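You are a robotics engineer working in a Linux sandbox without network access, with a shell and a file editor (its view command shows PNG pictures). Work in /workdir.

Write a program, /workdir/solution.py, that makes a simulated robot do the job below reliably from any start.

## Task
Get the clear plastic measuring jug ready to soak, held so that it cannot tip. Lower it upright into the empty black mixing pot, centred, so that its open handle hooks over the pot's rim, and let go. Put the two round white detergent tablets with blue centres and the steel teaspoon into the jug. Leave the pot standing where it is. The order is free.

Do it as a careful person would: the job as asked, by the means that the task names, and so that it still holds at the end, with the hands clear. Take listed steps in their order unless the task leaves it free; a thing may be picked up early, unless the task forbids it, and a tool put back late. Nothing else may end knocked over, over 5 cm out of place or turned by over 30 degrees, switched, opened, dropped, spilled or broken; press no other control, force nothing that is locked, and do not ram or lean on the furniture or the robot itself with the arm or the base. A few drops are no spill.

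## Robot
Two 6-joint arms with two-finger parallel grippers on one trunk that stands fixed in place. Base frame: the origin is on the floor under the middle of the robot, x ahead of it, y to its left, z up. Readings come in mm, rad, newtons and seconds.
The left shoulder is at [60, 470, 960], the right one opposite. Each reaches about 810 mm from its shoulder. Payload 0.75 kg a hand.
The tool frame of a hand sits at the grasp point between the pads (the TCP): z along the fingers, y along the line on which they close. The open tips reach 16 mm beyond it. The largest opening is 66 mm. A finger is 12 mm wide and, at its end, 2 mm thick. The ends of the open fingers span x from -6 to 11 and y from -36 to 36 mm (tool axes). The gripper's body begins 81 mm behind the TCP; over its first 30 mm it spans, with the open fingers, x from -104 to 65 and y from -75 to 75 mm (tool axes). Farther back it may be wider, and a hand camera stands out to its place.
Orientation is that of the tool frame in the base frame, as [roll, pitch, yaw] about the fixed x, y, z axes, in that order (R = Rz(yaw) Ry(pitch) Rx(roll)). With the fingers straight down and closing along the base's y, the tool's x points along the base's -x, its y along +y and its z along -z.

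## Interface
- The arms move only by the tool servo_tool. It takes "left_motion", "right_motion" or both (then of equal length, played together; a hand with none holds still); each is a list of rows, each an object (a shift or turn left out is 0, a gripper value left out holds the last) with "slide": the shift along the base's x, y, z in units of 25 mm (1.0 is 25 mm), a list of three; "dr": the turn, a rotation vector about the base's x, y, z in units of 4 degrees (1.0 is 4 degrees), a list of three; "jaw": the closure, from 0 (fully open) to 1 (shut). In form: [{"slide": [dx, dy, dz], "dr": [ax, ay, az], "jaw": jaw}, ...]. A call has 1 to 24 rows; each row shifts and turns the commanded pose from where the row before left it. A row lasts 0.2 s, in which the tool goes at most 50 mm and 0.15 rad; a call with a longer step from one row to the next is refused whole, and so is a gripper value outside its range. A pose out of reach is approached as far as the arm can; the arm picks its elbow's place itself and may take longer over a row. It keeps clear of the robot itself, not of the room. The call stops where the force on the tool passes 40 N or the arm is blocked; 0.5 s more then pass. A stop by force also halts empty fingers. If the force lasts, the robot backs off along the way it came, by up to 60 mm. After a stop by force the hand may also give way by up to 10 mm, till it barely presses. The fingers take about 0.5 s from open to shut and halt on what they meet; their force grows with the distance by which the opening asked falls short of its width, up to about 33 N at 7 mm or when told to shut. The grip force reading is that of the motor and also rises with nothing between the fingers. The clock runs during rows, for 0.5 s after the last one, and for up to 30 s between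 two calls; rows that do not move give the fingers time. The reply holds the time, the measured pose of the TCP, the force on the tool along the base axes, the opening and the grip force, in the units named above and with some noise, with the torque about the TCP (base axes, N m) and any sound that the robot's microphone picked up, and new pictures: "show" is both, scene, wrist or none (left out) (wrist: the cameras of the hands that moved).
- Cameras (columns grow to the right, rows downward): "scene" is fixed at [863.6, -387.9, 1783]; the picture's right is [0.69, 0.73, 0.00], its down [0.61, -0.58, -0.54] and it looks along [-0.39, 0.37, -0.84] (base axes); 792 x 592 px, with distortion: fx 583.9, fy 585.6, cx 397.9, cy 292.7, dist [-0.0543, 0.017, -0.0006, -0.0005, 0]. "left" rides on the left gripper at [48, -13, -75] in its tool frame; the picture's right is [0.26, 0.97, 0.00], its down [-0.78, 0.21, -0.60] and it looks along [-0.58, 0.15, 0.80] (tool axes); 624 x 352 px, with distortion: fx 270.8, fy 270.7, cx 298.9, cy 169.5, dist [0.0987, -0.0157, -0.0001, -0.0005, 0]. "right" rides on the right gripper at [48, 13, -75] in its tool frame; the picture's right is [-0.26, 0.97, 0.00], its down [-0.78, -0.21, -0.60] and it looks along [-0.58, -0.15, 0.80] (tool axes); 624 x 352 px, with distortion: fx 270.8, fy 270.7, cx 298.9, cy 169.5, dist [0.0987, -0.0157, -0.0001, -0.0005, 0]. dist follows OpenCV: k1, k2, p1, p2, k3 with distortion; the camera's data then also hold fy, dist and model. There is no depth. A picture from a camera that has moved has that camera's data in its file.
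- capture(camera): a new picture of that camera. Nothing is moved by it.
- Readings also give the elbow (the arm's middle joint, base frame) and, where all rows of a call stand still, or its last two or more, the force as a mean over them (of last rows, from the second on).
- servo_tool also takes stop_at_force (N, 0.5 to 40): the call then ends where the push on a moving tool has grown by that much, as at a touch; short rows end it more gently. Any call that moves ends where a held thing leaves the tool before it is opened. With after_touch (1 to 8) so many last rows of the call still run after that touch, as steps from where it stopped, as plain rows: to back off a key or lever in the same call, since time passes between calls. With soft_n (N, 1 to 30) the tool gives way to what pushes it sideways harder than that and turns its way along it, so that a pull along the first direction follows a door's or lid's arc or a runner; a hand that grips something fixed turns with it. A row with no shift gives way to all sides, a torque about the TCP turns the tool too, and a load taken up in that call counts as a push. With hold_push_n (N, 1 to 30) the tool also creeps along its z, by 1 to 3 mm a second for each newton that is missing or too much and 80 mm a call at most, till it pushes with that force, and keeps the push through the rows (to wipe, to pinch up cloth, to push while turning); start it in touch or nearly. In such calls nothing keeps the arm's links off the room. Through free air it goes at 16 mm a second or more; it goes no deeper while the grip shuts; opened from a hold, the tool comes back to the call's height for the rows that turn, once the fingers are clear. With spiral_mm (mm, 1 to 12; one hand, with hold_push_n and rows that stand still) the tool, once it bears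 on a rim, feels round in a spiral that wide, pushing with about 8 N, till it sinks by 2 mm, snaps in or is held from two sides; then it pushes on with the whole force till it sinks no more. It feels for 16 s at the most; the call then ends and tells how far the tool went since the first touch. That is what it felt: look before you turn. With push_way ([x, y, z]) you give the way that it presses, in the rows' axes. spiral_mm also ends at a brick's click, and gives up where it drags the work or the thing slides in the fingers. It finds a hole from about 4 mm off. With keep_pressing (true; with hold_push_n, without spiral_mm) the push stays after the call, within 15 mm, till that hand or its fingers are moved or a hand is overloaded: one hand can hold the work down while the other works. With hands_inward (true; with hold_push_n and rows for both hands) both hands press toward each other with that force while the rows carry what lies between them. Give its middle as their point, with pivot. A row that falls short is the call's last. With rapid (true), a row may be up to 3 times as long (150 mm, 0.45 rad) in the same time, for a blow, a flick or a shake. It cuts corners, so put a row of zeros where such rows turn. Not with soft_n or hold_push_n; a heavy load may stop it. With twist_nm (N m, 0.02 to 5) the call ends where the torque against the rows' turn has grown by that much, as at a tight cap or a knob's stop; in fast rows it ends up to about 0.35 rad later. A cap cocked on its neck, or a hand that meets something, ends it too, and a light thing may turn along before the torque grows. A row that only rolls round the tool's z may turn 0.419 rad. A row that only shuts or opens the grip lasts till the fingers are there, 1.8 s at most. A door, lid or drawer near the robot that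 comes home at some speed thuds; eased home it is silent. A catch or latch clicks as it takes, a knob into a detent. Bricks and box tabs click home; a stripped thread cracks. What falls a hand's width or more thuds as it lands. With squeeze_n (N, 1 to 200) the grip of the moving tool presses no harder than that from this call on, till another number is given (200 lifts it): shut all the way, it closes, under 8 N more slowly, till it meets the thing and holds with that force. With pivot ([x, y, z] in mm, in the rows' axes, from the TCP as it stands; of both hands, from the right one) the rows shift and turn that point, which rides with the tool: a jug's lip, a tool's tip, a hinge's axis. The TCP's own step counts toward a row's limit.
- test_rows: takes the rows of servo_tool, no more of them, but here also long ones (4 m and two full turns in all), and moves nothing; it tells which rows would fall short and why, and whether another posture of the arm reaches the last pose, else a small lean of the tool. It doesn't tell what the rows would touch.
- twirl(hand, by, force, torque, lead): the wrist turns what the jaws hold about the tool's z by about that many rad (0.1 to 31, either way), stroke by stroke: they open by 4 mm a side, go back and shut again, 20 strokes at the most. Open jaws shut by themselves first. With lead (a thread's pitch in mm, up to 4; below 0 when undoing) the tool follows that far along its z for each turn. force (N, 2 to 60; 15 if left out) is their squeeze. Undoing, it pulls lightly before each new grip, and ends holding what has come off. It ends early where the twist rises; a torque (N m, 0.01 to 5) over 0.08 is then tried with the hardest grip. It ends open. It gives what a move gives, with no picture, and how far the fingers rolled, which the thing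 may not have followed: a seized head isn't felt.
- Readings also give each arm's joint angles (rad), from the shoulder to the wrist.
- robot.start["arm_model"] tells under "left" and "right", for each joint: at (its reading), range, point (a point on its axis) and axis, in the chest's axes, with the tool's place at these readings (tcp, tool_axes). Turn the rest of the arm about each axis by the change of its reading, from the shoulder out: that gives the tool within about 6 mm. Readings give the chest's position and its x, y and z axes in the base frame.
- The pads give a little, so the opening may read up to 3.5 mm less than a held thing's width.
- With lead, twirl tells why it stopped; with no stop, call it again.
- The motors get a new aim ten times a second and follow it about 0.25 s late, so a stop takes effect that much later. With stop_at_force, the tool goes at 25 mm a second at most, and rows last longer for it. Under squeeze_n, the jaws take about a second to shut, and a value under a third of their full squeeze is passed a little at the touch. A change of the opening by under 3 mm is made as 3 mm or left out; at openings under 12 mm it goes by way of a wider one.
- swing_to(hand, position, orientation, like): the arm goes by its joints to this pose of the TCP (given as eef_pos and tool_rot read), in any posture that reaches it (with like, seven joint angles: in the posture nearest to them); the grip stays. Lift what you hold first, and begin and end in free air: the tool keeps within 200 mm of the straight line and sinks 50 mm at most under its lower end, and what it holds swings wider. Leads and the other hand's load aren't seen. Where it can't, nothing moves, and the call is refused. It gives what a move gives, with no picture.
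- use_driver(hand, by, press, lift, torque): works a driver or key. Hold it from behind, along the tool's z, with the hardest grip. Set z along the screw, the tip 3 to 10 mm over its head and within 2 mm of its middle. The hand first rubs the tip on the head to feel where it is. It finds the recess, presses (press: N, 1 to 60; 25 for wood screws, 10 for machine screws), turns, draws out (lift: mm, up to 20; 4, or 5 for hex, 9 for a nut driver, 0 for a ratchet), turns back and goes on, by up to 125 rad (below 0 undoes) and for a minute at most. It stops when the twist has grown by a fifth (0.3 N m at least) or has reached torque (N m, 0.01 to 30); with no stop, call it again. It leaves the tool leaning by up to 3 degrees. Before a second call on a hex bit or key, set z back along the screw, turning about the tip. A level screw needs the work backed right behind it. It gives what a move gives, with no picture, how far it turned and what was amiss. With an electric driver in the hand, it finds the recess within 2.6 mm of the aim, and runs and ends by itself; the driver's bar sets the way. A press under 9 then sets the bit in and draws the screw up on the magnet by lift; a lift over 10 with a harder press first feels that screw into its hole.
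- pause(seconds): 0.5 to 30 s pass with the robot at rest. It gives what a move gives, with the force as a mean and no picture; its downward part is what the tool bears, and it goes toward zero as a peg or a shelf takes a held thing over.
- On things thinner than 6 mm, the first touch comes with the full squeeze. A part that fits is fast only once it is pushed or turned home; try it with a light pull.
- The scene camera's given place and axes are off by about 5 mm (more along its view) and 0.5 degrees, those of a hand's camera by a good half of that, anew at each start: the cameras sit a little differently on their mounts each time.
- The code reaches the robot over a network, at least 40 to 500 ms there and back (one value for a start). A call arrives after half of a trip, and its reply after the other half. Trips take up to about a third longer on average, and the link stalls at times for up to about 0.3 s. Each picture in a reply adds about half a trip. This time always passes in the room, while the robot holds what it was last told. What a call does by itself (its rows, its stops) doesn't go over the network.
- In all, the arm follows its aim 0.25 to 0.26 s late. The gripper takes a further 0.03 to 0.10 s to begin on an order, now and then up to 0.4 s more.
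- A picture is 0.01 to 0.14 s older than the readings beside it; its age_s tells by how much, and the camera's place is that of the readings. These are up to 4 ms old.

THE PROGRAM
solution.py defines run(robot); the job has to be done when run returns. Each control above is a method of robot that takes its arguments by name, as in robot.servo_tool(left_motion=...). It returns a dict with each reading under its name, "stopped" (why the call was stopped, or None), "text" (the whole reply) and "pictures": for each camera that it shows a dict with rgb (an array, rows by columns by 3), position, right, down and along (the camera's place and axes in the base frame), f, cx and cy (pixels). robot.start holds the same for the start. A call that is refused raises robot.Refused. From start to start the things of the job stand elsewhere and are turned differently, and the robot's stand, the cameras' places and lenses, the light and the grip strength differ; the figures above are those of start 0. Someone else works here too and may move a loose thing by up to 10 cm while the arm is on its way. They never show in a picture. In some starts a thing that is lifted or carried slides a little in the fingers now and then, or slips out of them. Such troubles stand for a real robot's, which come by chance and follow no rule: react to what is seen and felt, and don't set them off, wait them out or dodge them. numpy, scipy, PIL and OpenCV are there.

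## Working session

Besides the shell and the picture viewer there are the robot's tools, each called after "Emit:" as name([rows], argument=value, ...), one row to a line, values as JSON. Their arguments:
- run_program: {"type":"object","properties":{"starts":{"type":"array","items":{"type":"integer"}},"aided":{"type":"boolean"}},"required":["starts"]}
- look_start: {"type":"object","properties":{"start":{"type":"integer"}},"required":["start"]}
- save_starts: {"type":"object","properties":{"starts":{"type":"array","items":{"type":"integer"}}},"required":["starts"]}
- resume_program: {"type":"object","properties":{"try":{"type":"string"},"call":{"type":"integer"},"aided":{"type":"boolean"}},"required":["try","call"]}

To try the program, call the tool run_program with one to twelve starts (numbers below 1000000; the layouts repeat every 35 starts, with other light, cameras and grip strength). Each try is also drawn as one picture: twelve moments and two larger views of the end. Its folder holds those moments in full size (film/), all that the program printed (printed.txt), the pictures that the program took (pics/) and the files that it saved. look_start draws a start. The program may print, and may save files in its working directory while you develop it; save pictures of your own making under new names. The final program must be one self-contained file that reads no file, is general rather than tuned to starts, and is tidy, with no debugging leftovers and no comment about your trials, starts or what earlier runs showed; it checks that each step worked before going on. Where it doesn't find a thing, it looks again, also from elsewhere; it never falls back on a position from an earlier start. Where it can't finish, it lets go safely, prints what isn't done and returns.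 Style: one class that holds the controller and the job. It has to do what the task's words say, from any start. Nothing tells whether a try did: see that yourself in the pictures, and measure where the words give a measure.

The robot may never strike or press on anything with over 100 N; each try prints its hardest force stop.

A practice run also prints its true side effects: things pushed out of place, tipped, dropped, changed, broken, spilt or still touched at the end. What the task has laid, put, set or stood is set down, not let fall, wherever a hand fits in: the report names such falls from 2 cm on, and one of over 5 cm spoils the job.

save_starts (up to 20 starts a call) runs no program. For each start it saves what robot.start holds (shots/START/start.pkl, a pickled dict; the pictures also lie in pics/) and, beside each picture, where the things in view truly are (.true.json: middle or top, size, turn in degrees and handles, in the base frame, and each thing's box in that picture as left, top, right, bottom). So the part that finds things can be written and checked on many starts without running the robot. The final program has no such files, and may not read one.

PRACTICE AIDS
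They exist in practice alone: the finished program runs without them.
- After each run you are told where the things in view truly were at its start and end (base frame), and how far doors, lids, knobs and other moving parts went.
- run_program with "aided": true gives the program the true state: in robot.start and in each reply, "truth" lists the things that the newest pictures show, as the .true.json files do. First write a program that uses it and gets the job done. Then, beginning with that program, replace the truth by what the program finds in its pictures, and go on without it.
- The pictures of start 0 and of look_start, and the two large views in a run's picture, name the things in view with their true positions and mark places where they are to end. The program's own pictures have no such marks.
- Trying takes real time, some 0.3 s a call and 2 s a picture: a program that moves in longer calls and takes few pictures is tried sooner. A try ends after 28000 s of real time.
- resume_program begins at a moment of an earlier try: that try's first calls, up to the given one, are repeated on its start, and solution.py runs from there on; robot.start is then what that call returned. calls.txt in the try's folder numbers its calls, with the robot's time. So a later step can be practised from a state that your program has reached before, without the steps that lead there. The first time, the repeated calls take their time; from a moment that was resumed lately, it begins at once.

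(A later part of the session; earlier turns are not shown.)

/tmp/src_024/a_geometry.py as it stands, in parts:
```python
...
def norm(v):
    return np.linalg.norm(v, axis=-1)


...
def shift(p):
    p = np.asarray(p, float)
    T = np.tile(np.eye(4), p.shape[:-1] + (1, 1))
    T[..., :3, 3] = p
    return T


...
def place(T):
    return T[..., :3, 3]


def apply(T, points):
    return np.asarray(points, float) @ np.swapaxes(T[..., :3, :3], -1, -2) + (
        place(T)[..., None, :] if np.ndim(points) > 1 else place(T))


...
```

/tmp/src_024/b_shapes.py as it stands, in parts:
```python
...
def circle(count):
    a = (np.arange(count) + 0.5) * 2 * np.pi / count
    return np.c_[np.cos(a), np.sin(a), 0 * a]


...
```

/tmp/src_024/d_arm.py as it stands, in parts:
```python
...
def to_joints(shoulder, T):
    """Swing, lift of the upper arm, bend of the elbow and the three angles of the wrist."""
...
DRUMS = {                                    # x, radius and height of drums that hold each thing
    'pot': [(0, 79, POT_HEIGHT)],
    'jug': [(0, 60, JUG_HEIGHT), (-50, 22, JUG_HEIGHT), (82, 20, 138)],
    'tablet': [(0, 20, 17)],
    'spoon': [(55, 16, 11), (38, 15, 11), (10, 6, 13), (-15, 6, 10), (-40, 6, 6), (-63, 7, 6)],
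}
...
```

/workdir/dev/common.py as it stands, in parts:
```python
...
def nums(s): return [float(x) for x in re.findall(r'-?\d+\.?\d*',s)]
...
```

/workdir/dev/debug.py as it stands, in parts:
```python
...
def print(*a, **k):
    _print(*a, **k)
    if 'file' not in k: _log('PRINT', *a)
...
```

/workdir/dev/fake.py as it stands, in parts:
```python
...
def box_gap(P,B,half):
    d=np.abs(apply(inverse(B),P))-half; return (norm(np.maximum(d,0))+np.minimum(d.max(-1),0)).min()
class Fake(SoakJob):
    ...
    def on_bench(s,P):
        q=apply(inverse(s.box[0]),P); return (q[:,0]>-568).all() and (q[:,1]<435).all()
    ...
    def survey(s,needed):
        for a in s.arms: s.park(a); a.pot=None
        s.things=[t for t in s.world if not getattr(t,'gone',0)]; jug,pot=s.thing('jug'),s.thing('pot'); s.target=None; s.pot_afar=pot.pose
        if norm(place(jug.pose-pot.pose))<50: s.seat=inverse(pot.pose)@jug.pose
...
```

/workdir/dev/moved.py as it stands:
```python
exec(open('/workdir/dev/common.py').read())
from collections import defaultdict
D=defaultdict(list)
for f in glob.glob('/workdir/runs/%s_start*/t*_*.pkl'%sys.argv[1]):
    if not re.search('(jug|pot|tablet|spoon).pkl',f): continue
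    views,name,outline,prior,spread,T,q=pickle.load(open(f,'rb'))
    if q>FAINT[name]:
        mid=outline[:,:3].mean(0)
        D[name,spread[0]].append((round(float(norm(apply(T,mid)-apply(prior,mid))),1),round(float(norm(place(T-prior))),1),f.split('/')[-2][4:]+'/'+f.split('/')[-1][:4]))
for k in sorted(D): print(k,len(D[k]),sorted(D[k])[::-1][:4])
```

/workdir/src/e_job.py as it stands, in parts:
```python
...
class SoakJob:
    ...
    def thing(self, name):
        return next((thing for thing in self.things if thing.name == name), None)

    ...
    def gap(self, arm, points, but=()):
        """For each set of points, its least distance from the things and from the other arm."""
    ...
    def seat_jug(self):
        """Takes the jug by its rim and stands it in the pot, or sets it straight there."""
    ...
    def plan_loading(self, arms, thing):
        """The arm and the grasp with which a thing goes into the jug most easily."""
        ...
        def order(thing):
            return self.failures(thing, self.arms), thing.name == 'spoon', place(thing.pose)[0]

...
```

Emit:
run_program(starts=[0,1,2,3,4,5,6,7,8,9,10,11], aided=true)

```text
start 0: the program ran to its end; ended at 41 s after 19 calls; force stops 0; side effects: water jug tipped; picture: runs/025_start0/film.png
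truly, at the start (base frame, mm): measuring jug middle [549.0, 142.0, 932.0], turned -129.0 degrees; mixing pot middle [358.0, 16.0, 927.0], turned 127.0 degrees; detergent tablet middle [643.0, -92.0, 868.0], turned 45.0 degrees; detergent tablet middle [519.0, -119.0, 868.0], turned -168.0 degrees; teaspoon middle [635.0, -246.0, 867.0], turned 149.0 degrees
truly, at the end (base frame, mm): measuring jug middle [567.0, -30.0, 908.0], turned -133.0 degrees; mixing pot middle [353.0, 14.0, 927.0], turned 127.0 degrees; detergent tablet middle [643.0, -92.0, 868.0], turned 45.0 degrees; detergent tablet middle [518.0, -120.0, 868.0], turned -167.0 degrees; teaspoon middle [635.0, -246.0, 867.0], turned 149.0 degrees
truly, parts that move: front right carcass screw slides from -1 (shut) to 23 (open) mm: 0 at the start, 0 to 0 on the way, 0 at the end; back right carcass screw slides from -1 (shut) to 23 (open) mm: 0 at the start, 0 to 0 on the way, 0 at the end

start 1: the program ran to its end; ended at 38 s after 19 calls; force stops 0; side effects: mixing pot was pushed out of place; picture: runs/025_start1/film.png
truly, at the start (base frame, mm): measuring jug middle [525.0, 89.0, 932.0], turned 136.0 degrees; mixing pot middle [351.0, -61.0, 927.0], turned 6.0 degrees; detergent tablet middle [643.0, -233.0, 868.0], turned 45.0 degrees; detergent tablet middle [575.0, -206.0, 868.0], turned -127.0 degrees; teaspoon middle [721.0, -269.0, 867.0], turned 63.0 degrees
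truly, at the end (base frame, mm): measuring jug middle [410.0, 8.0, 932.0], turned 171.0 degrees; mixing pot middle [299.0, -91.0, 927.0], turned 8.0 degrees; detergent tablet middle [643.0, -233.0, 868.0], turned 45.0 degrees; detergent tablet middle [575.0, -206.0, 868.0], turned -127.0 degrees; teaspoon middle [721.0, -269.0, 867.0], turned 63.0 degrees
truly, parts that move: front right carcass screw slides from -1 (shut) to 23 (open) mm: 0 at the start, 0 to 0 on the way, 0 at the end

start 2: the program ran to its end; ended at 36 s after 17 calls; force stops 0; side effects: water jug tipped; picture: runs/025_start2/film.png
truly, at the start (base frame, mm): measuring jug middle [496.0, 189.0, 932.0], turned 20.0 degrees; mixing pot middle [341.0, 35.0, 927.0], turned -67.0 degrees; detergent tablet middle [608.0, -57.0, 868.0], turned 45.0 degrees; detergent tablet middle [433.0, -118.0, 868.0], turned 59.0 degrees; teaspoon middle [515.0, -11.0, 867.0], turned -117.0 degrees; vice handle middle [497.0, -507.0, 777.0], turned to 0.0 degrees (shut 0.0, open 4900.0); vice jaw middle [582.0, -422.0, 813.0], slid to -2.0 (shut -2.0, open 55.0)
truly, at the end (base frame, mm): measuring jug middle [747.0, 648.0, 66.0], turned 174.0 degrees; mixing pot middle [341.0, 35.0, 927.0], turned -67.0 degrees; detergent tablet middle [608.0, -57.0, 868.0], turned 45.0 degrees; detergent tablet middle [433.0, -118.0, 868.0], turned 59.0 degrees; teaspoon middle [515.0, -11.0, 867.0], turned -117.0 degrees; vice handle middle [497.0, -507.0, 777.0], turned to 0.0 degrees (shut 0.0, open 4900.0); vice jaw middle [582.0, -422.0, 813.0], slid to -2.0 (shut -2.0, open 55.0)
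truly, parts that move: vice handle turns from 0 (shut) to 4900 (open) degrees: 0 at the start, 0 to 0 on the way, 0 at the end; vice jaw slides from -2 (shut) to 55 (open) mm: -2 at the start, -2 to -2 on the way, -2 at the end; front right carcass screw slides from -1 (shut) to 23 (open) mm: 0 at the start, 0 to 0 on the way, 0 at the end

start 3: the program ran to its end; ended at 42 s after 18 calls; force stops 0; side effects: none; picture: runs/025_start3/film.png
truly, at the start (base frame, mm): measuring jug middle [573.0, 109.0, 932.0], turned 126.0 degrees; mixing pot middle [371.0, 6.0, 927.0], turned -72.0 degrees; detergent tablet middle [643.0, -92.0, 868.0], turned 45.0 degrees; detergent tablet middle [537.0, -182.0, 868.0], turned -122.0 degrees; teaspoon middle [721.0, -240.0, 867.0], turned -29.0 degrees
truly, at the end (base frame, mm): measuring jug middle [416.0, 41.0, 1067.0], turned 126.0 degrees; mixing pot middle [371.0, 5.0, 927.0], turned -72.0 degrees; detergent tablet middle [643.0, -92.0, 868.0], turned 45.0 degrees; detergent tablet middle [537.0, -182.0, 868.0], turned -122.0 degrees; teaspoon middle [721.0, -240.0, 867.0], turned -29.0 degrees
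truly, parts that move: front right carcass screw slides from -1 (shut) to 23 (open) mm: 0 at the start, 0 to 0 on the way, 0 at the end; back right carcass screw slides from -1 (shut) to 23 (open) mm: 0 at the start, 0 to 0 on the way, 0 at the end

start 4: the program ran to its end; ended at 37 s after 22 calls; force stops 0; side effects: water jug tipped; picture: runs/025_start4/film.png
truly, at the start (base frame, mm): measuring jug middle [584.0, 136.0, 932.0], turned 130.0 degrees; mixing pot middle [404.0, 38.0, 927.0], turned 75.0 degrees; detergent tablet middle [643.0, -92.0, 868.0], turned 45.0 degrees; detergent tablet middle [569.0, -74.0, 868.0], turned -48.0 degrees; teaspoon middle [570.0, -195.0, 867.0], turned 125.0 degrees
truly, at the end (base frame, mm): measuring jug middle [526.0, 180.0, 908.0], turned 130.0 degrees; mixing pot middle [402.0, 37.0, 927.0], turned 74.0 degrees; detergent tablet middle [643.0, -92.0, 868.0], turned 45.0 degrees; detergent tablet middle [569.0, -74.0, 868.0], turned -48.0 degrees; teaspoon middle [570.0, -195.0, 867.0], turned 125.0 degrees
truly, parts that move: front right carcass screw slides from -1 (shut) to 23 (open) mm: 0 at the start, 0 to 0 on the way, 0 at the end; back right carcass screw slides from -1 (shut) to 23 (open) mm: 0 at the start, 0 to 0 on the way, 0 at the end

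start 5: the program ran to its end; ended at 43 s after 22 calls; force stops 0; side effects: water jug tipped; picture: runs/025_start5/film.png
truly, at the start (base frame, mm): measuring jug middle [524.0, 85.0, 932.0], turned 51.0 degrees; mixing pot middle [416.0, -116.0, 927.0], turned 49.0 degrees; detergent tablet middle [643.0, -163.0, 868.0], turned 45.0 degrees; detergent tablet middle [514.0, -238.0, 868.0], turned 103.0 degrees; teaspoon middle [731.0, -242.0, 867.0], turned -90.0 degrees
truly, at the end (base frame, mm): measuring jug middle [639.0, 117.0, 908.0], turned 149.0 degrees; mixing pot middle [416.0, -116.0, 927.0], turned 49.0 degrees; detergent tablet middle [643.0, -163.0, 868.0], turned 45.0 degrees; detergent tablet middle [514.0, -238.0, 868.0], turned 103.0 degrees; teaspoon middle [731.0, -242.0, 867.0], turned -90.0 degrees
truly, parts that move: front right carcass screw slides from -1 (shut) to 23 (open) mm: 0 at the start, 0 to 0 on the way, 0 at the end; back right carcass screw slides from -1 (shut) to 23 (open) mm: 0 at the start, 0 to 0 on the way, 0 at the end

start 6: the program ran to its end; ended at 32 s after 19 calls; force stops 0; side effects: water jug tipped; picture: runs/025_start6/film.png
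truly, at the start (base frame, mm): measuring jug middle [526.0, 196.0, 932.0], turned 85.0 degrees; mixing pot middle [369.0, 61.0, 927.0], turned -125.0 degrees; detergent tablet middle [643.0, -92.0, 868.0], turned 45.0 degrees; detergent tablet middle [546.0, -137.0, 868.0], turned -58.0 degrees; teaspoon middle [674.0, -267.0, 867.0], turned -43.0 degrees
truly, at the end (base frame, mm): measuring jug middle [428.0, 221.0, 48.0], turned -78.0 degrees; mixing pot middle [369.0, 61.0, 927.0], turned -125.0 degrees; detergent tablet middle [643.0, -92.0, 868.0], turned 45.0 degrees; detergent tablet middle [546.0, -137.0, 868.0], turned -58.0 degrees; teaspoon middle [674.0, -267.0, 867.0], turned -43.0 degrees
truly, parts that move: front right carcass screw slides from -1 (shut) to 23 (open) mm: 0 at the start, 0 to 0 on the way, 0 at the end

start 7: the program ran to its end; ended at 37 s after 16 calls; force stops 0; side effects: water jug tipped; picture: runs/025_start7/film.png
truly, at the start (base frame, mm): measuring jug middle [501.0, 196.0, 932.0], turned 71.0 degrees; mixing pot middle [417.0, -42.0, 927.0], turned -127.0 degrees; detergent tablet middle [643.0, -92.0, 868.0], turned 45.0 degrees; detergent tablet middle [531.0, -153.0, 868.0], turned 127.0 degrees; teaspoon middle [713.0, -238.0, 867.0], turned -148.0 degrees
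truly, at the end (base frame, mm): measuring jug middle [612.0, 192.0, 908.0], turned -144.0 degrees; mixing pot middle [417.0, -43.0, 927.0], turned -127.0 degrees; detergent tablet middle [643.0, -92.0, 868.0], turned 45.0 degrees; detergent tablet middle [531.0, -153.0, 868.0], turned 127.0 degrees; teaspoon middle [713.0, -238.0, 867.0], turned -148.0 degrees
truly, parts that move: front right carcass screw slides from -1 (shut) to 23 (open) mm: 0 at the start, 0 to 0 on the way, 0 at the end

start 8: the program ran to its end; ended at 41 s after 19 calls; force stops 0; side effects: water jug tipped; picture: runs/025_start8/film.png
truly, at the start (base frame, mm): measuring jug middle [508.0, 189.0, 932.0], turned 94.0 degrees; mixing pot middle [408.0, -42.0, 927.0], turned -127.0 degrees; detergent tablet middle [643.0, -92.0, 868.0], turned 45.0 degrees; detergent tablet middle [547.0, -233.0, 868.0], turned 0.0 degrees; teaspoon middle [719.0, -204.0, 867.0], turned 117.0 degrees
truly, at the end (base frame, mm): measuring jug middle [425.0, 254.0, 48.0], turned 7.0 degrees; mixing pot middle [408.0, -42.0, 927.0], turned -127.0 degrees; detergent tablet middle [643.0, -92.0, 868.0], turned 45.0 degrees; detergent tablet middle [547.0, -233.0, 868.0], turned 0.0 degrees; teaspoon middle [719.0, -204.0, 867.0], turned 117.0 degrees
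truly, parts that move: front right carcass screw slides from -1 (shut) to 23 (open) mm: 0 at the start, 0 to 0 on the way, 0 at the end

start 9: the program ran to its end; ended at 36 s after 17 calls; force stops 0; side effects: water jug tipped; picture: runs/025_start9/film.png
truly, at the start (base frame, mm): measuring jug middle [570.0, 145.0, 932.0], turned 179.0 degrees; mixing pot middle [393.0, -16.0, 927.0], turned -21.0 degrees; detergent tablet middle [643.0, -92.0, 868.0], turned 45.0 degrees; detergent tablet middle [540.0, -75.0, 868.0], turned -156.0 degrees; teaspoon middle [578.0, -216.0, 867.0], turned -125.0 degrees
truly, at the end (base frame, mm): measuring jug middle [330.0, 252.0, 48.0], turned 125.0 degrees; mixing pot middle [393.0, -16.0, 927.0], turned -21.0 degrees; detergent tablet middle [643.0, -92.0, 868.0], turned 45.0 degrees; detergent tablet middle [540.0, -75.0, 868.0], turned -156.0 degrees; teaspoon middle [578.0, -216.0, 867.0], turned -125.0 degrees
truly, parts that move: front right carcass screw slides from -1 (shut) to 23 (open) mm: 0 at the start, 0 to 0 on the way, 0 at the end; back right carcass screw slides from -1 (shut) to 23 (open) mm: 0 at the start, 0 to 0 on the way, 0 at the end

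start 10: the program ran to its end; ended at 38 s after 18 calls; force stops 0; side effects: water jug tipped; picture: runs/025_start10/film.png
truly, at the start (base frame, mm): measuring jug middle [535.0, 217.0, 932.0], turned 90.0 degrees; mixing pot middle [478.0, -17.0, 927.0], turned 52.0 degrees; detergent tablet middle [643.0, -92.0, 868.0], turned 45.0 degrees; detergent tablet middle [551.0, -238.0, 868.0], turned 114.0 degrees; teaspoon middle [696.0, -220.0, 867.0], turned 162.0 degrees
truly, at the end (base frame, mm): measuring jug middle [379.0, 157.0, 908.0], turned 76.0 degrees; mixing pot middle [476.0, -43.0, 927.0], turned 34.0 degrees; detergent tablet middle [643.0, -92.0, 868.0], turned 45.0 degrees; detergent tablet middle [551.0, -238.0, 868.0], turned 114.0 degrees; teaspoon middle [696.0, -220.0, 867.0], turned 162.0 degrees
truly, parts that move: front right carcass screw slides from -1 (shut) to 23 (open) mm: 0 at the start, 0 to 0 on the way, 0 at the end

start 11: the program ran to its end; ended at 41 s after 21 calls; force stops 0; side effects: water jug tipped; picture: runs/025_start11/film.png
truly, at the start (base frame, mm): measuring jug middle [492.0, 92.0, 932.0], turned -156.0 degrees; mixing pot middle [424.0, -128.0, 927.0], turned 132.0 degrees; detergent tablet middle [643.0, -163.0, 868.0], turned 45.0 degrees; detergent tablet middle [489.0, -235.0, 868.0], turned 117.0 degrees; teaspoon middle [698.0, -238.0, 867.0], turned 71.0 degrees
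truly, at the end (base frame, mm): measuring jug middle [473.0, 201.0, 922.0], turned 176.0 degrees; mixing pot middle [424.0, -128.0, 927.0], turned 132.0 degrees; detergent tablet middle [643.0, -163.0, 868.0], turned 45.0 degrees; detergent tablet middle [489.0, -235.0, 868.0], turned 117.0 degrees; teaspoon middle [698.0, -238.0, 867.0], turned 71.0 degrees
truly, parts that move: front right carcass screw slides from -1 (shut) to 23 (open) mm: 0 at the start, 0 to 0 on the way, 0 at the end; back right carcass screw slides from -1 (shut) to 23 (open) mm: 0 at the start, 0 to 0 on the way, 0 at the end
```

```bash
cd /workdir; grep -E 'TRUTH|PRINT|^.{12} *tablet |> pick_up|track tablet' runs/024_start98/log.txt | sed -E 's/jug \[[^;]*; //; s/pot \[[^;]*; //; s/  +/ /g; s/yaw [-0-9.]+ //g' | cut -c1-170 | awk '!/TRUTH/ || $0!=p {print} {p=$0}' | sed -n 1,75p | grep -v 'TRUTH.*teaspoon \[ 535' | tail -42; python3 dev/moved.py 2>/dev/null | tail -30
```

```text
 4.0 c2 tablet [644.0 -83.9 860.0 | 0.0 0.0 0.0]
 4.0 c2 tablet [511.1 -104.6 860.2 | 0.0 0.0 -0.0]
 88.0 c61 tablet [644.0 -83.9 860.0 | 0.0 0.0 0.0]
 88.0 c61 tablet [511.1 -104.6 860.2 | 0.0 0.0 -0.0]
 98.5 c64 > pick_up right tablet [1.4 -7.8 18.8 | 180.0 -27.0 100.0]
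 102.8 c67 track tablet d067 q=0.84 [500.2 -117.8 850.9 | -0.6 0.1 -0.0] moved [-11.7 3.7 6.1] [-0.6 0.1 -0. ]
 107.1 c69 track tablet d069 q=0.86 [506.9 -118.7 852.6 | -0.9 0.1 -0.0] moved [ 6.7 -0.9 1.6] [-0.3 0. 0. ]
 109.2 c71 track tablet d071 q=0.85 [507.8 -116.7 852.8 | -1.0 0.2 -0.0] moved [0.9 2. 0.2] [-0.1 0. 0. ]
 119.3 c79 track tablet d079 q=0.83 [514.5 -133.1 898.8 | -3.2 1.0 0.2] moved [-0.1 1.4 1.1] [-1.8 0.7 -0. ]
 124.0 c80 PRINT Trouble: dropped on purpose
 130.4 c84 tablet [644.1 -83.9 860.0 | 0.0 0.0 0.0]
 139.1 c87 > pick_up right tablet [-3.5 -4.2 19.6 | -180.0 45.0 -130.0]
 146.1 c90 track tablet d090 q=0.82 [641.1 -96.3 842.9 | -1.2 0.7 -0.0] moved [-3.4 3.8 -2. ] [-1.2 0.7 -0. ]
 150.0 c92 track tablet d092 q=0.59 [656.7 -100.9 859.1 | -2.5 1.2 -0.0] moved [15.6 -4.7 16.2] [-1.3 0.6 -0. ]
 150.0 c92 track tablet d092 q=0.66 [642.4 -60.1 854.3 | -1.1 1.3 -0.0] moved [ 1.3 36.2 11.3] [ 0.1 0.6 -0. ]
 150.0 c92 PRINT Trouble: the tablet is not where it was
 156.8 c95 tablet [686.0 -14.6 860.1 | 0.0 0.0 -0.0]
 156.8 c95 PRINT Trouble: no hand can take the tablet to the jug
 164.2 c98 > pick_up right spoon [7.1 1.1 18.4 | 169.1 34.5 -6.3]
 195.9 c127 TRUTH tablet [686. -22. 868.] {'tilt': 0}; tablet [ 472. -128. 868.] {'tilt': 0}; teaspoon [ 529. -225. 900.] {'tilt': 70}
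 200.3 c128 PRINT Trouble: dropped on purpose
 222.1 c145 TRUTH tablet [686. -22. 868.] {'tilt': 0}; tablet [ 472. -128. 868.] {'tilt': 0}; teaspoon [ 533. -141. 8.] {'tilt': 176}
 222.1 c145 tablet [686.0 -14.7 860.1 | 0.0 0.0 -0.0]
 222.1 c145 PRINT Trouble: no hand can take the tablet to the jug
 222.1 c146 TRUTH tablet [686. -22. 868.] {'tilt': 0}; tablet [ 472. -128. 868.] {'tilt': 0}; teaspoon [ 533. -141. 8.] {'tilt': 176}
 230.4 c149 TRUTH tablet [686. -22. 868.] {'tilt': 0}; teaspoon [ 533. -141. 8.] {'tilt': 176}
 237.6 c153 TRUTH tablet [686. -22. 868.] {'tilt': 0}; tablet [ 472. -128. 868.] {'tilt': 0}; teaspoon [ 533. -141. 8.] {'tilt': 176}
 245.1 c157 TRUTH tablet [686. -22. 868.] {'tilt': 0}; tablet [ 472. -128. 868.] {'tilt': 0}; teaspoon [ 533. -141. 8.] {'tilt': 176}
 252.8 c161 TRUTH tablet [686. -22. 868.] {'tilt': 0}; tablet [ 472. -128. 868.] {'tilt': 0}; teaspoon [ 533. -141. 8.] {'tilt': 176}
 260.3 c165 TRUTH tablet [686. -22. 868.] {'tilt': 0}; tablet [ 472. -128. 868.] {'tilt': 0}; teaspoon [ 533. -141. 8.] {'tilt': 176}
 267.5 c169 TRUTH tablet [686. -22. 868.] {'tilt': 0}; tablet [ 472. -128. 868.] {'tilt': 0}
 273.9 c173 TRUTH tablet [686. -22. 868.] {'tilt': 0}; tablet [ 472. -128. 868.] {'tilt': 0}
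 279.3 c177 TRUTH tablet [686. -22. 868.] {'tilt': 0}; tablet [ 472. -128. 868.] {'tilt': 0}; teaspoon [ 533. -141. 8.] {'tilt': 176}
 282.2 c178 tablet [686.0 -14.7 860.1 | 0.0 0.0 -0.0]
 282.2 c178 tablet [463.7 -157.6 856.4 | 0.0 0.0 -0.0]
 290.6 c181 TRUTH tablet [686. -22. 868.] {'tilt': 0}; tablet [ 472. -128. 868.] {'tilt': 0}
 290.6 c181 > pick_up right tablet [3.8 -3.2 21.3 | 180.0 -9.0 140.0]
 294.8 c184 TRUTH tablet [686. -22. 868.] {'tilt': 0}; tablet [ 472. -128. 868.] {'tilt': 0}
 294.8 c184 track tablet d184 q=0.85 [466.7 -138.5 852.2 | -0.1 0.2 -0.0] moved [ 2. 35.5 10.1] [-0.1 0.2 -0. ]
 298.9 c186 TRUTH tablet [686. -22. 868.] {'tilt': 0}; tablet [ 472. -128. 868.] {'tilt': 0}
 298.9 c186 track tablet d186 q=0.86 [473.5 -136.2 857.0 | -0.4 0.2 -0.0] moved [6.8 2.3 4.8] [-0.3 0. -0. ]
 301.9 c189 TRUTH tablet [686. -22. 868.] {'tilt': 0}; tablet [ 472. -128. 868.] {'tilt': 0}
```

```bash
cd /workdir && cat dev/moved.py; for b in 019 020 021 023 024; do python3 dev/moved.py $b 2>&1 | cut -c1-200; done | head -60
```

```text
exec(open('/workdir/dev/common.py').read())
from collections import defaultdict
D=defaultdict(list)
for f in glob.glob('/workdir/runs/%s_start*/t*_*.pkl'%sys.argv[1]):
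    if not re.search('(jug|pot|tablet|spoon).pkl',f): continue
    views,name,outline,prior,spread,T,q=pickle.load(open(f,'rb'))
    if q>FAINT[name]:
        mid=outline[:,:3].mean(0)
        D[name,spread[0]].append((round(float(norm(apply(T,mid)-apply(prior,mid))),1),round(float(norm(place(T-prior))),1),f.split('/')[-2][4:]+'/'+f.split('/')[-1][:4]))
for k in sorted(D): print(k,len(D[k]),sorted(D[k])[::-1][:4])
('jug', 3) 13 [(4.8, 4.2, 'start50/t008'), (4.1, 4.9, 'start52/t009'), (3.9, 4.2, 'start41/t011'), (3.5, 3.6, 'start49/t009')]
('jug', 7) 12 [(10.6, 11.4, 'start52/t007'), (9.7, 10.0, 'start50/t006'), (8.3, 7.5, 'start49/t007'), (5.4, 5.9, 'start54/t007')]
('jug', 14) 12 [(23.5, 29.4, 'start50/t004'), (23.1, 27.3, 'start51/t004'), (19.8, 25.8, 'start41/t005'), (18.8, 24.2, 'start49/t005')]
('pot', 4) 183 [(10.1, 10.1, 'start45/t077'), (9.9, 9.8, 'start45/t078'), (9.4, 8.1, 'start54/t021'), (9.1, 7.7, 'start54/t026')]
('pot', 15) 24 [(24.3, 22.2, 'start42/t019'), (23.4, 23.6, 'start51/t017'), (21.1, 22.3, 'start54/t018'), (17.1, 19.3, 'start50/t022')]
('spoon', 3) 31 [(4.3, 4.5, 'start38/t144'), (3.6, 3.5, 'start54/t113'), (3.3, 3.5, 'start48/t123'), (3.1, 3.1, 'start38/t131')]
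('spoon', 7) 15 [(13.8, 13.7, 'start38/t128'), (12.5, 12.5, 'start42/t116'), (11.4, 11.3, 'start50/t116'), (11.0, 11.1, 'start45/t196')]
('spoon', 14) 16 [(16.8, 16.8, 'start51/t107'), (16.4, 16.4, 'start54/t107'), (15.5, 15.6, 'start38/t126'), (13.8, 13.7, 'start38/t115')]
('tablet', 3) 75 [(3.1, 3.1, 'start54/t158'), (3.1, 3.1, 'start51/t068'), (2.8, 2.8, 'start38/t069'), (2.5, 2.5, 'start44/t095')]
('tablet', 7) 26 [(10.1, 9.9, 'start38/t092'), (8.8, 8.6, 'start54/t150'), (8.5, 8.3, 'start54/t087'), (6.5, 6.7, 'start51/t083')]
('tablet', 14) 29 [(28.7, 28.5, 'start54/t148'), (15.9, 15.6, 'start54/t055'), (13.9, 13.5, 'start54/t085'), (12.5, 12.6, 'start50/t067')]
('jug', 3) 14 [(7.9, 7.9, 'start62/t009'), (4.2, 4.3, 'start62/t049'), (3.8, 4.2, 'start64/t010'), (3.7, 4.5, 'start58/t008')]
('jug', 7) 12 [(10.6, 11.1, 'start62/t044'), (8.0, 9.1, 'start69/t007'), (6.7, 5.9, 'start58/t006'), (5.7, 5.6, 'start60/t006')]
('jug', 14) 14 [(68.6, 68.7, 'start62/t007'), (16.8, 21.3, 'start64/t006'), (16.6, 17.5, 'start59/t004'), (14.0, 18.3, 'start58/t004')]
('pot', 4) 178 [(3.2, 3.3, 'start60/t049'), (2.8, 2.7, 'start60/t048'), (2.4, 2.4, 'start59/t140'), (2.4, 2.4, 'start56/t045')]
('pot', 15) 26 [(31.8, 37.6, 'start63/t019'), (31.6, 36.9, 'start56/t019'), (28.5, 32.3, 'start69/t020'), (28.1, 33.8, 'start61/t019')]
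('spoon', 3) 31 [(3.9, 4.8, 'start67/t128'), (3.5, 3.5, 'start69/t107'), (3.3, 3.3, 'start67/t108'), (2.9, 2.8, 'start47/t121')]
('spoon', 7) 12 [(13.3, 13.4, 'start63/t114'), (11.1, 11.0, 'start56/t108'), (10.1, 10.0, 'start58/t120'), (9.8, 9.8, 'start69/t105')]
('spoon', 14) 12 [(20.7, 20.4, 'start69/t103'), (12.7, 12.7, 'start67/t104'), (11.0, 11.0, 'start62/t155'), (10.9, 11.0, 'start63/t112')]
('tablet', 3) 80 [(3.9, 3.8, 'start47/t075'), (3.5, 3.4, 'start69/t063'), (3.3, 3.3, 'start56/t085'), (3.2, 3.2, 'start58/t082')]
('tablet', 7) 32 [(10.7, 10.6, 'start69/t083'), (10.7, 10.6, 'start61/t090'), (10.3, 10.1, 'start56/t082'), (8.8, 8.8, 'start64/t086')]
('tablet', 14) 32 [(20.5, 20.3, 'start61/t088'), (16.0, 15.9, 'start63/t086'), (14.1, 14.1, 'start61/t063'), (13.7, 13.7, 'start63/t064')]
('jug', 3) 13 [(9.2, 9.3, 'start62/t020'), (4.5, 4.9, 'start76/t008'), (3.2, 4.2, 'start78/t009'), (3.2, 3.3, 'start73/t009')]
('jug', 7) 12 [(15.2, 17.2, 'start62/t016'), (9.9, 10.2, 'start78/t007'), (5.0, 4.4, 'start73/t007'), (4.8, 5.6, 'start72/t007')]
('jug', 14) 13 [(20.1, 26.1, 'start76/t004'), (14.6, 18.4, 'start77/t005'), (12.2, 14.7, 'start62/t013'), (11.3, 15.7, 'start66/t005')]
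('pot', 4) 182 [(3.2, 3.1, 'start78/t053'), (3.0, 3.0, 'start78/t052'), (2.8, 2.8, 'start77/t151'), (2.2, 2.2, 'start76/t208')]
('pot', 8) 1 [(27.2, 27.2, 'start76/t108')]
('pot', 15) 24 [(24.6, 23.6, 'start77/t018'), (21.3, 22.3, 'start76/t017'), (18.2, 20.9, 'start70/t019'), (16.0, 19.4, 'start71/t021')]
('spoon', 3) 33 [(6.8, 6.1, 'start74/t141'), (5.6, 5.1, 'start62/t146'), (5.2, 5.2, 'start74/t115'), (4.0, 4.0, 'start73/t118')]
('spoon', 7) 13 [(17.7, 17.5, 'start73/t115'), (14.4, 14.4, 'start71/t174'), (9.5, 9.5, 'start77/t133'), (9.2, 9.3, 'start62/t128')]
('spoon', 14) 13 [(15.5, 15.4, 'start77/t131'), (14.7, 14.8, 'start73/t145'), (9.6, 9.3, 'start71/t172'), (7.5, 7.6, 'start62/t126')]
('tablet', 3) 78 [(10.2, 10.9, 'start71/t135'), (5.2, 5.2, 'start79/t107'), (4.0, 4.1, 'start76/t142'), (3.6, 3.6, 'start71/t083')]
('tablet', 7) 27 [(11.2, 11.1, 'start73/t088'), (9.2, 9.1, 'start71/t098'), (7.8, 8.1, 'start77/t110'), (7.2, 7.2, 'start77/t077')]
('tablet', 14) 30 [(45.6, 45.5, 'start77/t099'), (30.3, 30.3, 'start76/t073'), (28.2, 28.2, 'start76/t096'), (13.7, 13.8, 'start77/t075')]
('jug', 3) 9 [(5.5, 5.6, 'start85/t011'), (3.7, 3.8, 'start87/t009'), (3.7, 3.8, 'start84/t008'), (3.4, 3.3, 'start86/t019')]
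('jug', 7) 9 [(12.0, 12.6, 'start85/t007'), (11.3, 11.5, 'start87/t007'), (6.4, 5.8, 'start84/t006'), (4.3, 4.1, 'start86/t017')]
('jug', 14) 9 [(21.5, 23.8, 'start84/t004'), (16.2, 18.4, 'start86/t004'), (15.9, 16.0, 'start82/t006'), (14.1, 14.7, 'start85/t005')]
('pot', 4) 119 [(4.9, 4.9, 'start80/t062'), (4.3, 4.3, 'start80/t056'), (4.1, 4.1, 'start80/t061'), (3.8, 3.8, 'start80/t055')]
('pot', 8) 1 [(38.3, 38.3, 'start86/t227')]
('pot', 15) 16 [(24.4, 25.9, 'start82/t019'), (21.7, 21.5, 'start84/t017'), (16.2, 14.0, 'start86/t029'), (15.8, 14.2, 'start85/t022')]
('spoon', 3) 28 [(9.1, 8.6, 'start83/t241'), (5.6, 5.9, 'start83/t179'), (3.8, 3.8, 'start83/t164'), (3.0, 3.1, 'start81/t182')]
('spoon', 7) 15 [(15.6, 15.6, 'start86/t319'), (15.6, 15.6, 'start85/t134'), (13.9, 13.8, 'start86/t367'), (12.2, 12.2, 'start83/t226')]
('spoon', 14) 18 [(49.1, 48.9, 'start83/t151'), (20.3, 20.4, 'start86/t316'), (19.9, 20.0, 'start86/t364'), (17.4, 17.2, 'start83/t149')]
('tablet', 3) 52 [(4.0, 4.0, 'start80/t080'), (3.7, 3.6, 'start83/t073'), (2.8, 2.9, 'start83/t136'), (2.6, 2.4, 'start82/t119')]
('tablet', 7) 25 [(7.5, 7.8, 'start86/t091'), (6.0, 5.8, 'start80/t175'), (5.6, 5.6, 'start86/t112'), (5.5, 5.5, 'start86/t070')]
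('tablet', 14) 25 [(20.0, 19.7, 'start87/t084'), (12.5, 12.4, 'start86/t089'), (12.4, 12.3, 'start80/t071'), (10.4, 10.2, 'start80/t173')]
('jug', 3) 13 [(4.0, 4.5, 'start93/t024'), (4.0, 4.3, 'start99/t010'), (3.9, 4.1, 'start93/t009'), (3.2, 2.6, 'start92/t010')]
('jug', 7) 13 [(10.2, 9.4, 'start93/t022'), (9.5, 9.0, 'start92/t007'), (7.6, 7.6, 'start95/t008'), (7.3, 6.5, 'start97/t008')]
('jug', 14) 13 [(30.7, 35.0, 'start99/t006'), (20.5, 24.1, 'start93/t020'), (17.3, 21.0, 'start93/t005'), (15.3, 18.5, 'start92/t005')]
('pot', 4) 157 [(4.0, 4.0, 'start99/t303'), (3.9, 3.9, 'start95/t510'), (3.6, 3.6, 'start97/t057'), (2.6, 2.6, 'start97/t056')]
('pot', 15) 22 [(35.4, 40.3, 'start91/t019'), (33.8, 38.9, 'start98/t019'), (27.8, 31.9, 'start96/t020'), (20.1, 22.8, 'start93/t033')]
('spoon', 3) 50 [(5.4, 4.7, 'start88/t237'), (3.9, 3.9, 'start92/t210'), (3.8, 3.8, 'start91/t197'), (3.8, 3.8, 'start88/t252')]
('spoon', 7) 32 [(15.6, 15.5, 'start88/t217'), (12.9, 12.9, 'start98/t103'), (11.5, 11.6, 'start91/t101'), (10.5, 10.4, 'start92/t158')]
('spoon', 14) 32 [(29.4, 30.2, 'start96/t222'), (27.7, 27.7, 'start91/t099'), (23.2, 23.1, 'start91/t193'), (21.4, 21.2, 'start99/t151')]
('spoon', 28) 1 [(61.6, 61.7, 'start89/t208')]
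('tablet', 3) 88 [(3.8, 3.7, 'start89/t144'), (3.1, 3.1, 'start89/t092'), (3.0, 2.9, 'start89/t072'), (2.9, 3.0, 'start93/t123')]
('tablet', 7) 41 [(23.0, 22.9, 'start98/t092'), (9.5, 9.5, 'start99/t059'), (9.2, 9.1, 'start96/t107'), (8.6, 8.6, 'start98/t186')]
('tablet', 14) 50 [(56.4, 56.0, 'start98/t240'), (55.7, 55.2, 'start98/t283'), (55.2, 54.9, 'start98/t326'), (54.5, 54.1, 'start98/t411')]
('tablet', 28) 5 [(70.5, 70.2, 'start98/t368'), (66.0, 65.8, 'start98/t240'), (65.8, 65.6, 'start98/t283'), (65.2, 65.0, 'start98/t326')]
```

View /workdir/runs/024_start98/pics/095_scene.png

```text
The path /workdir/runs/024_start98/pics/095_scene.png does not exist. Please provide a valid path.
```

```bash
cd /workdir && cat > dev/shoves.py <<'EOF'
exec(open('/workdir/dev/common.py').read())
n=0
for f in sorted(glob.glob('/workdir/runs/0*_start*/log.txt')):
    r=f.split('/')[-2]
    if r[:3]<(sys.argv[1] if len(sys.argv)>1 else '010') or r[:3] in('022','025'): continue
    n+=1; known={}; dirty=set()
    for l in open(f):
        if '> grip' in l: dirty.add(l.split()[5]); 
        if 'TRUTH' not in l: continue
        for name in('jug','pot','tablet','spoon'):
            now=[np.array(nums(m)) for m in re.findall(name+r" (\[[^]]*\])",l)]
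            now=[p for p in now if abs(p[2]-{'jug':932,'pot':927}.get(name,867))<3]
            K=known.setdefault(name,[])
            for p in now:
                if any(norm(p-k)<20 for k in K): continue
                if len(K)>=(2 if name=='tablet' else 1):
                    c=[k for k in K if not any(norm(k-q)<20 for q in now)]
                    k=min(c or K,key=lambda k:norm(k-p))
                    if norm(k-p)<105 and (name not in dirty or any(norm(k-o)<1 for o in known['o'+name] if norm(o-known.get('g',0))>40)): print(r,l.split()[1],name,k[:2],'->',p[:2],'d',int(norm(k-p)),'shoulder',int(min(norm(p-[60,s*470,960]) for s in(1,-1))))
                else: known.setdefault('o'+name,[]).append(p)
                K.append(p)
        if False: pass
print(n)
EOF
python3 dev/shoves.py 2>&1 | head -70; ls runs/024_start98/pics | grep scene.png | head -20 | tr '\n' ' '
```

```text
014_start2 c96 tablet [ 433. -118.] -> [ 509. -153.] d 83 shoulder 557
014_start5 c62 pot [ 416. -116.] -> [ 413. -146.] d 30 shoulder 480
014_start5 c70 tablet [ 643. -163.] -> [ 694. -121.] d 66 shoulder 729
016_start19 c9 jug [566. 136.] -> [654. 151.] d 89 shoulder 674
018_start11 c65 tablet [ 489. -235.] -> [ 539. -270.] d 61 shoulder 527
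018_start19 c196 pot [426. -36.] -> [418. -56.] d 21 shoulder 548
018_start22 c83 tablet [ 643. -163.] -> [ 691. -181.] d 51 shoulder 700
018_start33 c89 spoon [ 557. -191.] -> [ 514. -103.] d 97 shoulder 591
019_start38 c117 spoon [ 721. -240.] -> [ 685. -286.] d 58 shoulder 658
019_start45 c77 pot [478. -17.] -> [491. -34.] d 21 shoulder 613
019_start45 c188 spoon [ 696. -220.] -> [ 738. -266.] d 62 shoulder 714
019_start54 c57 tablet [549. -85.] -> [601. -42.] d 67 shoulder 695
020_start62 c7 jug [589.  48.] -> [542.  11.] d 59 shoulder 666
020_start66 c142 tablet [542. -76.] -> [552. -57.] d 21 shoulder 648
020_start66 c161 tablet [608. -57.] -> [630. -41.] d 27 shoulder 719
021_start62 c7 jug [589.  48.] -> [618. 129.] d 86 shoulder 654
021_start71 c141 tablet [ 575. -206.] -> [ 498. -136.] d 104 shoulder 558
021_start73 c139 spoon [ 721. -241.] -> [ 690. -219.] d 38 shoulder 684
021_start76 c75 tablet [ 546. -137.] -> [ 494. -124.] d 53 shoulder 562
021_start76 c78 tablet [ 494. -124.] -> [ 460. -116.] d 34 shoulder 542
021_start77 c99 tablet [643. -92.] -> [ 678. -132.] d 53 shoulder 710
023_start80 c111 spoon [ 697. -220.] -> [ 671. -169.] d 57 shoulder 687
023_start80 c188 tablet [643. -92.] -> [586. -66.] d 62 shoulder 669
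023_start81 c105 tablet [ 643. -163.] -> [ 570. -194.] d 79 shoulder 587
023_start81 c171 spoon [ 698. -238.] -> [ 661. -263.] d 44 shoulder 642
023_start82 c75 tablet [444. 102.] -> [467. 117.] d 27 shoulder 546
023_start83 c97 tablet [ 488. -170.] -> [ 454. -107.] d 71 shoulder 543
023_start83 c151 spoon [ 598. -274.] -> [ 554. -222.] d 68 shoulder 560
023_start84 c116 tablet [643. -92.] -> [ 584. -153.] d 84 shoulder 619
023_start85 c83 tablet [ 528. -135.] -> [ 500. -154.] d 33 shoulder 549
023_start86 c8 jug [571. 129.] -> [619. 187.] d 75 shoulder 627
023_start86 c104 tablet [ 486. -115.] -> [524. -42.] d 82 shoulder 637
023_start86 c226 pot [323.  62.] -> [291.  88.] d 41 shoulder 447
024_start88 c84 tablet [ 607. -370.] -> [ 586. -340.] d 36 shoulder 549
024_start88 c208 spoon [ 707. -284.] -> [ 691. -302.] d 24 shoulder 659
024_start89 c82 tablet [549. -85.] -> [ 525. -125.] d 46 shoulder 586
024_start89 c110 tablet [643. -92.] -> [ 708. -159.] d 93 shoulder 724
024_start91 c73 tablet [515. -93.] -> [447. -51.] d 79 shoulder 577
024_start91 c124 tablet [515. -93.] -> [ 548. -132.] d 51 shoulder 600
024_start92 c106 tablet [ 643. -163.] -> [ 584. -188.] d 64 shoulder 602
024_start93 c87 tablet [ 585. -211.] -> [ 558. -155.] d 62 shoulder 596
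024_start93 c181 spoon [ 655. -240.] -> [ 638. -265.] d 30 shoulder 620
024_start94 c86 tablet [ 500. -134.] -> [ 491. -165.] d 32 shoulder 535
024_start94 c203 spoon [ 606. -199.] -> [ 521. -198.] d 85 shoulder 543
024_start95 c77 tablet [ 494. -139.] -> [486. -88.] d 51 shoulder 579
024_start96 c157 tablet [ 643. -163.] -> [ 582. -152.] d 61 shoulder 618
024_start97 c85 tablet [ 540. -109.] -> [ 495. -164.] d 71 shoulder 539
024_start98 c84 tablet [ 510. -112.] -> [ 472. -128.] d 41 shoulder 543
024_start98 c92 tablet [643. -92.] -> [678. -36.] d 66 shoulder 760
024_start99 c71 tablet [643. -92.] -> [ 574. -107.] d 70 shoulder 635
78
000_scene.png 002_scene.png 023_scene.png 030_scene.png 037_scene.png 044_scene.png 051_scene.png 062_scene.png 066_scene.png 073_scene.png 102_scene.png 115_scene.png 171_scene.png 172_scene.png 232_scene.png 233_scene.png 278_scene.png 279_scene.png 324_scene.png 325_scene.png 
```

```bash
cd /workdir && cat > dev/reachmc.py <<'EOF'
"""which moved things can the planner not handle? usage: reachmc.py a b n"""
import sys
exec(open('/workdir/dev/fake.py').read().split("if __name__")[0])
import builtins,copy
tot={'tablet':0,'spoon':0}; bad=[]
for i in range(int(sys.argv[1]),int(sys.argv[2])):
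    j=Fake(i); j.survey({}); j.seat_jug(); j.survey({}); r=np.random.default_rng(i)
    small=[t for t in j.things if t.name in('tablet','spoon')]
    base=list(j.things); order=sorted(small,key=lambda t:(t.name=='spoon',place(t.pose)[0]))
    for k,th in enumerate(order):
        j.things=[t for t in base if not any(t is o for o in order[:k])]; T0=th.pose; n=0
        while n<int(sys.argv[3]):
            a=r.uniform(0,6.28); T=shift(r.uniform(50,100)*np.array([np.cos(a),np.sin(a),0]))@T0
            P=np.concatenate([apply(T,circle(8)*rad+x*X+5*Z) for x,rad,h in DRUMS[th.name]])
            d=min(norm(place(T)-a.shoulder) for a in j.arms); jug=j.thing('jug'); pot=j.thing('pot')
            if not(j.gap(j.arms[0],P,[th])>5 and box_gap(P,*j.box)>15 and j.on_bench(P) and d<810): continue
            n+=1; tot[th.name]+=1; th.pose=T
            try:
                arm,g=j.plan_loading(j.arms,th); b=to_joints(arm.shoulder,T@g)[2]
                if b<0.42: bad.append((i,th.name,'bend%.2f'%b,int(d),0,0))
            except RuntimeError:
                bad.append((i,th.name,'FAIL',int(d),int(norm(place(T-pot.pose)[:2])),int(norm((apply(jug.pose,95*X)-place(T))[:2]))))
        th.pose=T0
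builtins.print(tot)
for k in('tablet','spoon'):
    builtins.print(k,'low bend',sorted((b[3],b[2][4:]) for b in bad if b[1]==k and b[2]!='FAIL'))
    builtins.print(k,'fail (shoulder,pot,handle,layout)',sorted((*b[3:],b[0]) for b in bad if b[1]==k and b[2]=='FAIL'))
EOF
time (OMP_NUM_THREADS=1 python3 dev/reachmc.py 0 18 6 > /tmp/f0.txt 2>&1 &  OMP_NUM_THREADS=1 python3 dev/reachmc.py 18 35 6 > /tmp/f1.txt 2>&1; wait); cat /tmp/f0.txt /tmp/f1.txt
```

```text
Still running in the background as job /tmp/bash_jobs.1000/d3243e45c83d (pid 9386).
```

```bash
sleep 45; cat /tmp/f0.txt /tmp/f1.txt; ps aux | grep reachmc | head
```

```text
{'tablet': 216, 'spoon': 108}
tablet low bend [(759, '0.41'), (759, '0.41'), (760, '0.40'), (761, '0.37'), (767, '0.39'), (770, '0.36')]
tablet fail (shoulder,pot,handle,layout) [(522, 108, 75, 12), (653, 114, 205, 9), (685, 105, 145, 10), (692, 222, 321, 9), (711, 122, 145, 10), (727, 318, 244, 12), (749, 338, 267, 12), (765, 370, 279, 12), (773, 301, 296, 7), (780, 365, 444, 3), (782, 358, 457, 9), (783, 295, 261, 15), (785, 399, 447, 0), (794, 359, 389, 6)]
spoon low bend [(753, '0.31'), (755, '0.39'), (757, '0.27'), (757, '0.41')]
spoon fail (shoulder,pot,handle,layout) [(668, 258, 185, 12), (699, 289, 216, 12), (717, 307, 236, 12), (767, 402, 458, 8), (770, 426, 439, 17), (772, 508, 603, 1), (773, 482, 576, 1), (777, 372, 419, 8), (783, 387, 435, 8), (786, 435, 491, 8), (805, 401, 366, 5), (809, 427, 399, 5)]
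{'tablet': 204, 'spoon': 102}
tablet low bend [(705, '0.42'), (766, '0.41')]
tablet fail (shoulder,pot,handle,layout) [(593, 115, 213, 27), (657, 115, 155, 19), (662, 122, 143, 31), (674, 104, 139, 33), (681, 178, 188, 19), (689, 116, 154, 33), (702, 122, 166, 33), (715, 158, 243, 22), (772, 261, 330, 24), (773, 258, 239, 23), (773, 296, 304, 31), (774, 325, 318, 25), (775, 277, 285, 30), (775, 333, 236, 28), (782, 226, 259, 33), (782, 433, 433, 34), (783, 263, 290, 19), (787, 289, 353, 24), (787, 297, 198, 28), (796, 339, 403, 20), (799, 316, 322, 30)]
spoon low bend [(754, '0.26'), (759, '0.33'), (760, '0.37')]
spoon fail (shoulder,pot,handle,layout) [(772, 440, 457, 21), (773, 376, 404, 30), (776, 402, 432, 30), (777, 483, 523, 30), (783, 503, 594, 29)]
agent     9415  0.0  0.0   4320  2660 ?        S    07:06   0:00 grep reachmc
```

```bash
cd /workdir
ls runs/024_start92/pics | sed -n 1,12p | tr '\n' ' '; echo; cat runs/024_start92/pics/000_scene.json | head -c 600; echo; grep -c . runs/024_start92/calls.txt; grep capture runs/024_start92/calls.txt | head -5; ls runs/024_start92/pics/*.png | wc -l; grep -c capture runs/024_start92/calls.txt; cat dev/tsearch.py
```

```text
000_left.json 000_left.png 000_right.json 000_right.png 000_scene.json 000_scene.png 002_scene.json 002_scene.png 006_left.json 006_left.png 008_left.json 008_left.png 
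{"position": [469.7, 762.3, 1677.7], "right": [-0.9992, 0.0394, 0.0], "down": [0.0266, 0.674, -0.7383], "along": [-0.0291, -0.7377, -0.6745], "f": 744.5, "cx": 397.9, "cy": 292.7, "fy": 746.7, "dist": [-0.0543, 0.017, -0.0006, -0.0005, 0], "model": "radial", "age_s": 0.095}
395
2 4.2 s capture
5 11.2 s capture
7 14.0 s capture
10 17.1 s capture
19 34.8 s capture
84
81
import sys,time,pickle,json,glob
exec(''.join(open(f).read() for f in sorted(glob.glob('/workdir/src/[abc]_*.py'))))
np.set_printoptions(precision=1,suppress=True,linewidth=200)
def truth(t):
    a=t['yaw']*DEG; c=np.array(t['centre'][:2]+[860.])
    if 'jug' in t['name']: c-=14*np.array([np.cos(a),np.sin(a),0])
    return shift(c)@turn(Z,a)
if __name__=='__main__':
  for i in range(int(sys.argv[1]),int(sys.argv[2])):
    s=pickle.load(open(f'/workdir/shots/{i}/start.pkl','rb')); tt=json.load(open(f'/workdir/shots/{i}/pics/000_scene.true.json'))['things']
    t0=time.time(); v=find_edges(make_view(s['pictures']['scene'])); out=f'{i:2d}'
    for name in sys.argv[3:]:
        ts=[truth(t) for t in tt if name in t['name'] and 'size' in t]; res=search(v,name); good=[]; bad=[]
        for T,q,m,ok in res:
            d=min((difference(T,G) for G in ts),key=lambda d:norm(d[:3]))
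            hit=norm(d[:3])<25 and (name in('pot','tablet') or abs(d[5])<.2)
            (good if hit else bad).append(f"{q:.2f}/{m:.2f}{'' if ok else '!'}"+(f" e{norm(d[:3]):.0f}" if hit else ''))
        out+=f" | {name[0]} {' '.join(good[:len(ts)]) or 'MISS'} x {bad[0] if bad else '-'}"
    print(out,f'{time.time()-t0:.1f}s',flush=True)
```

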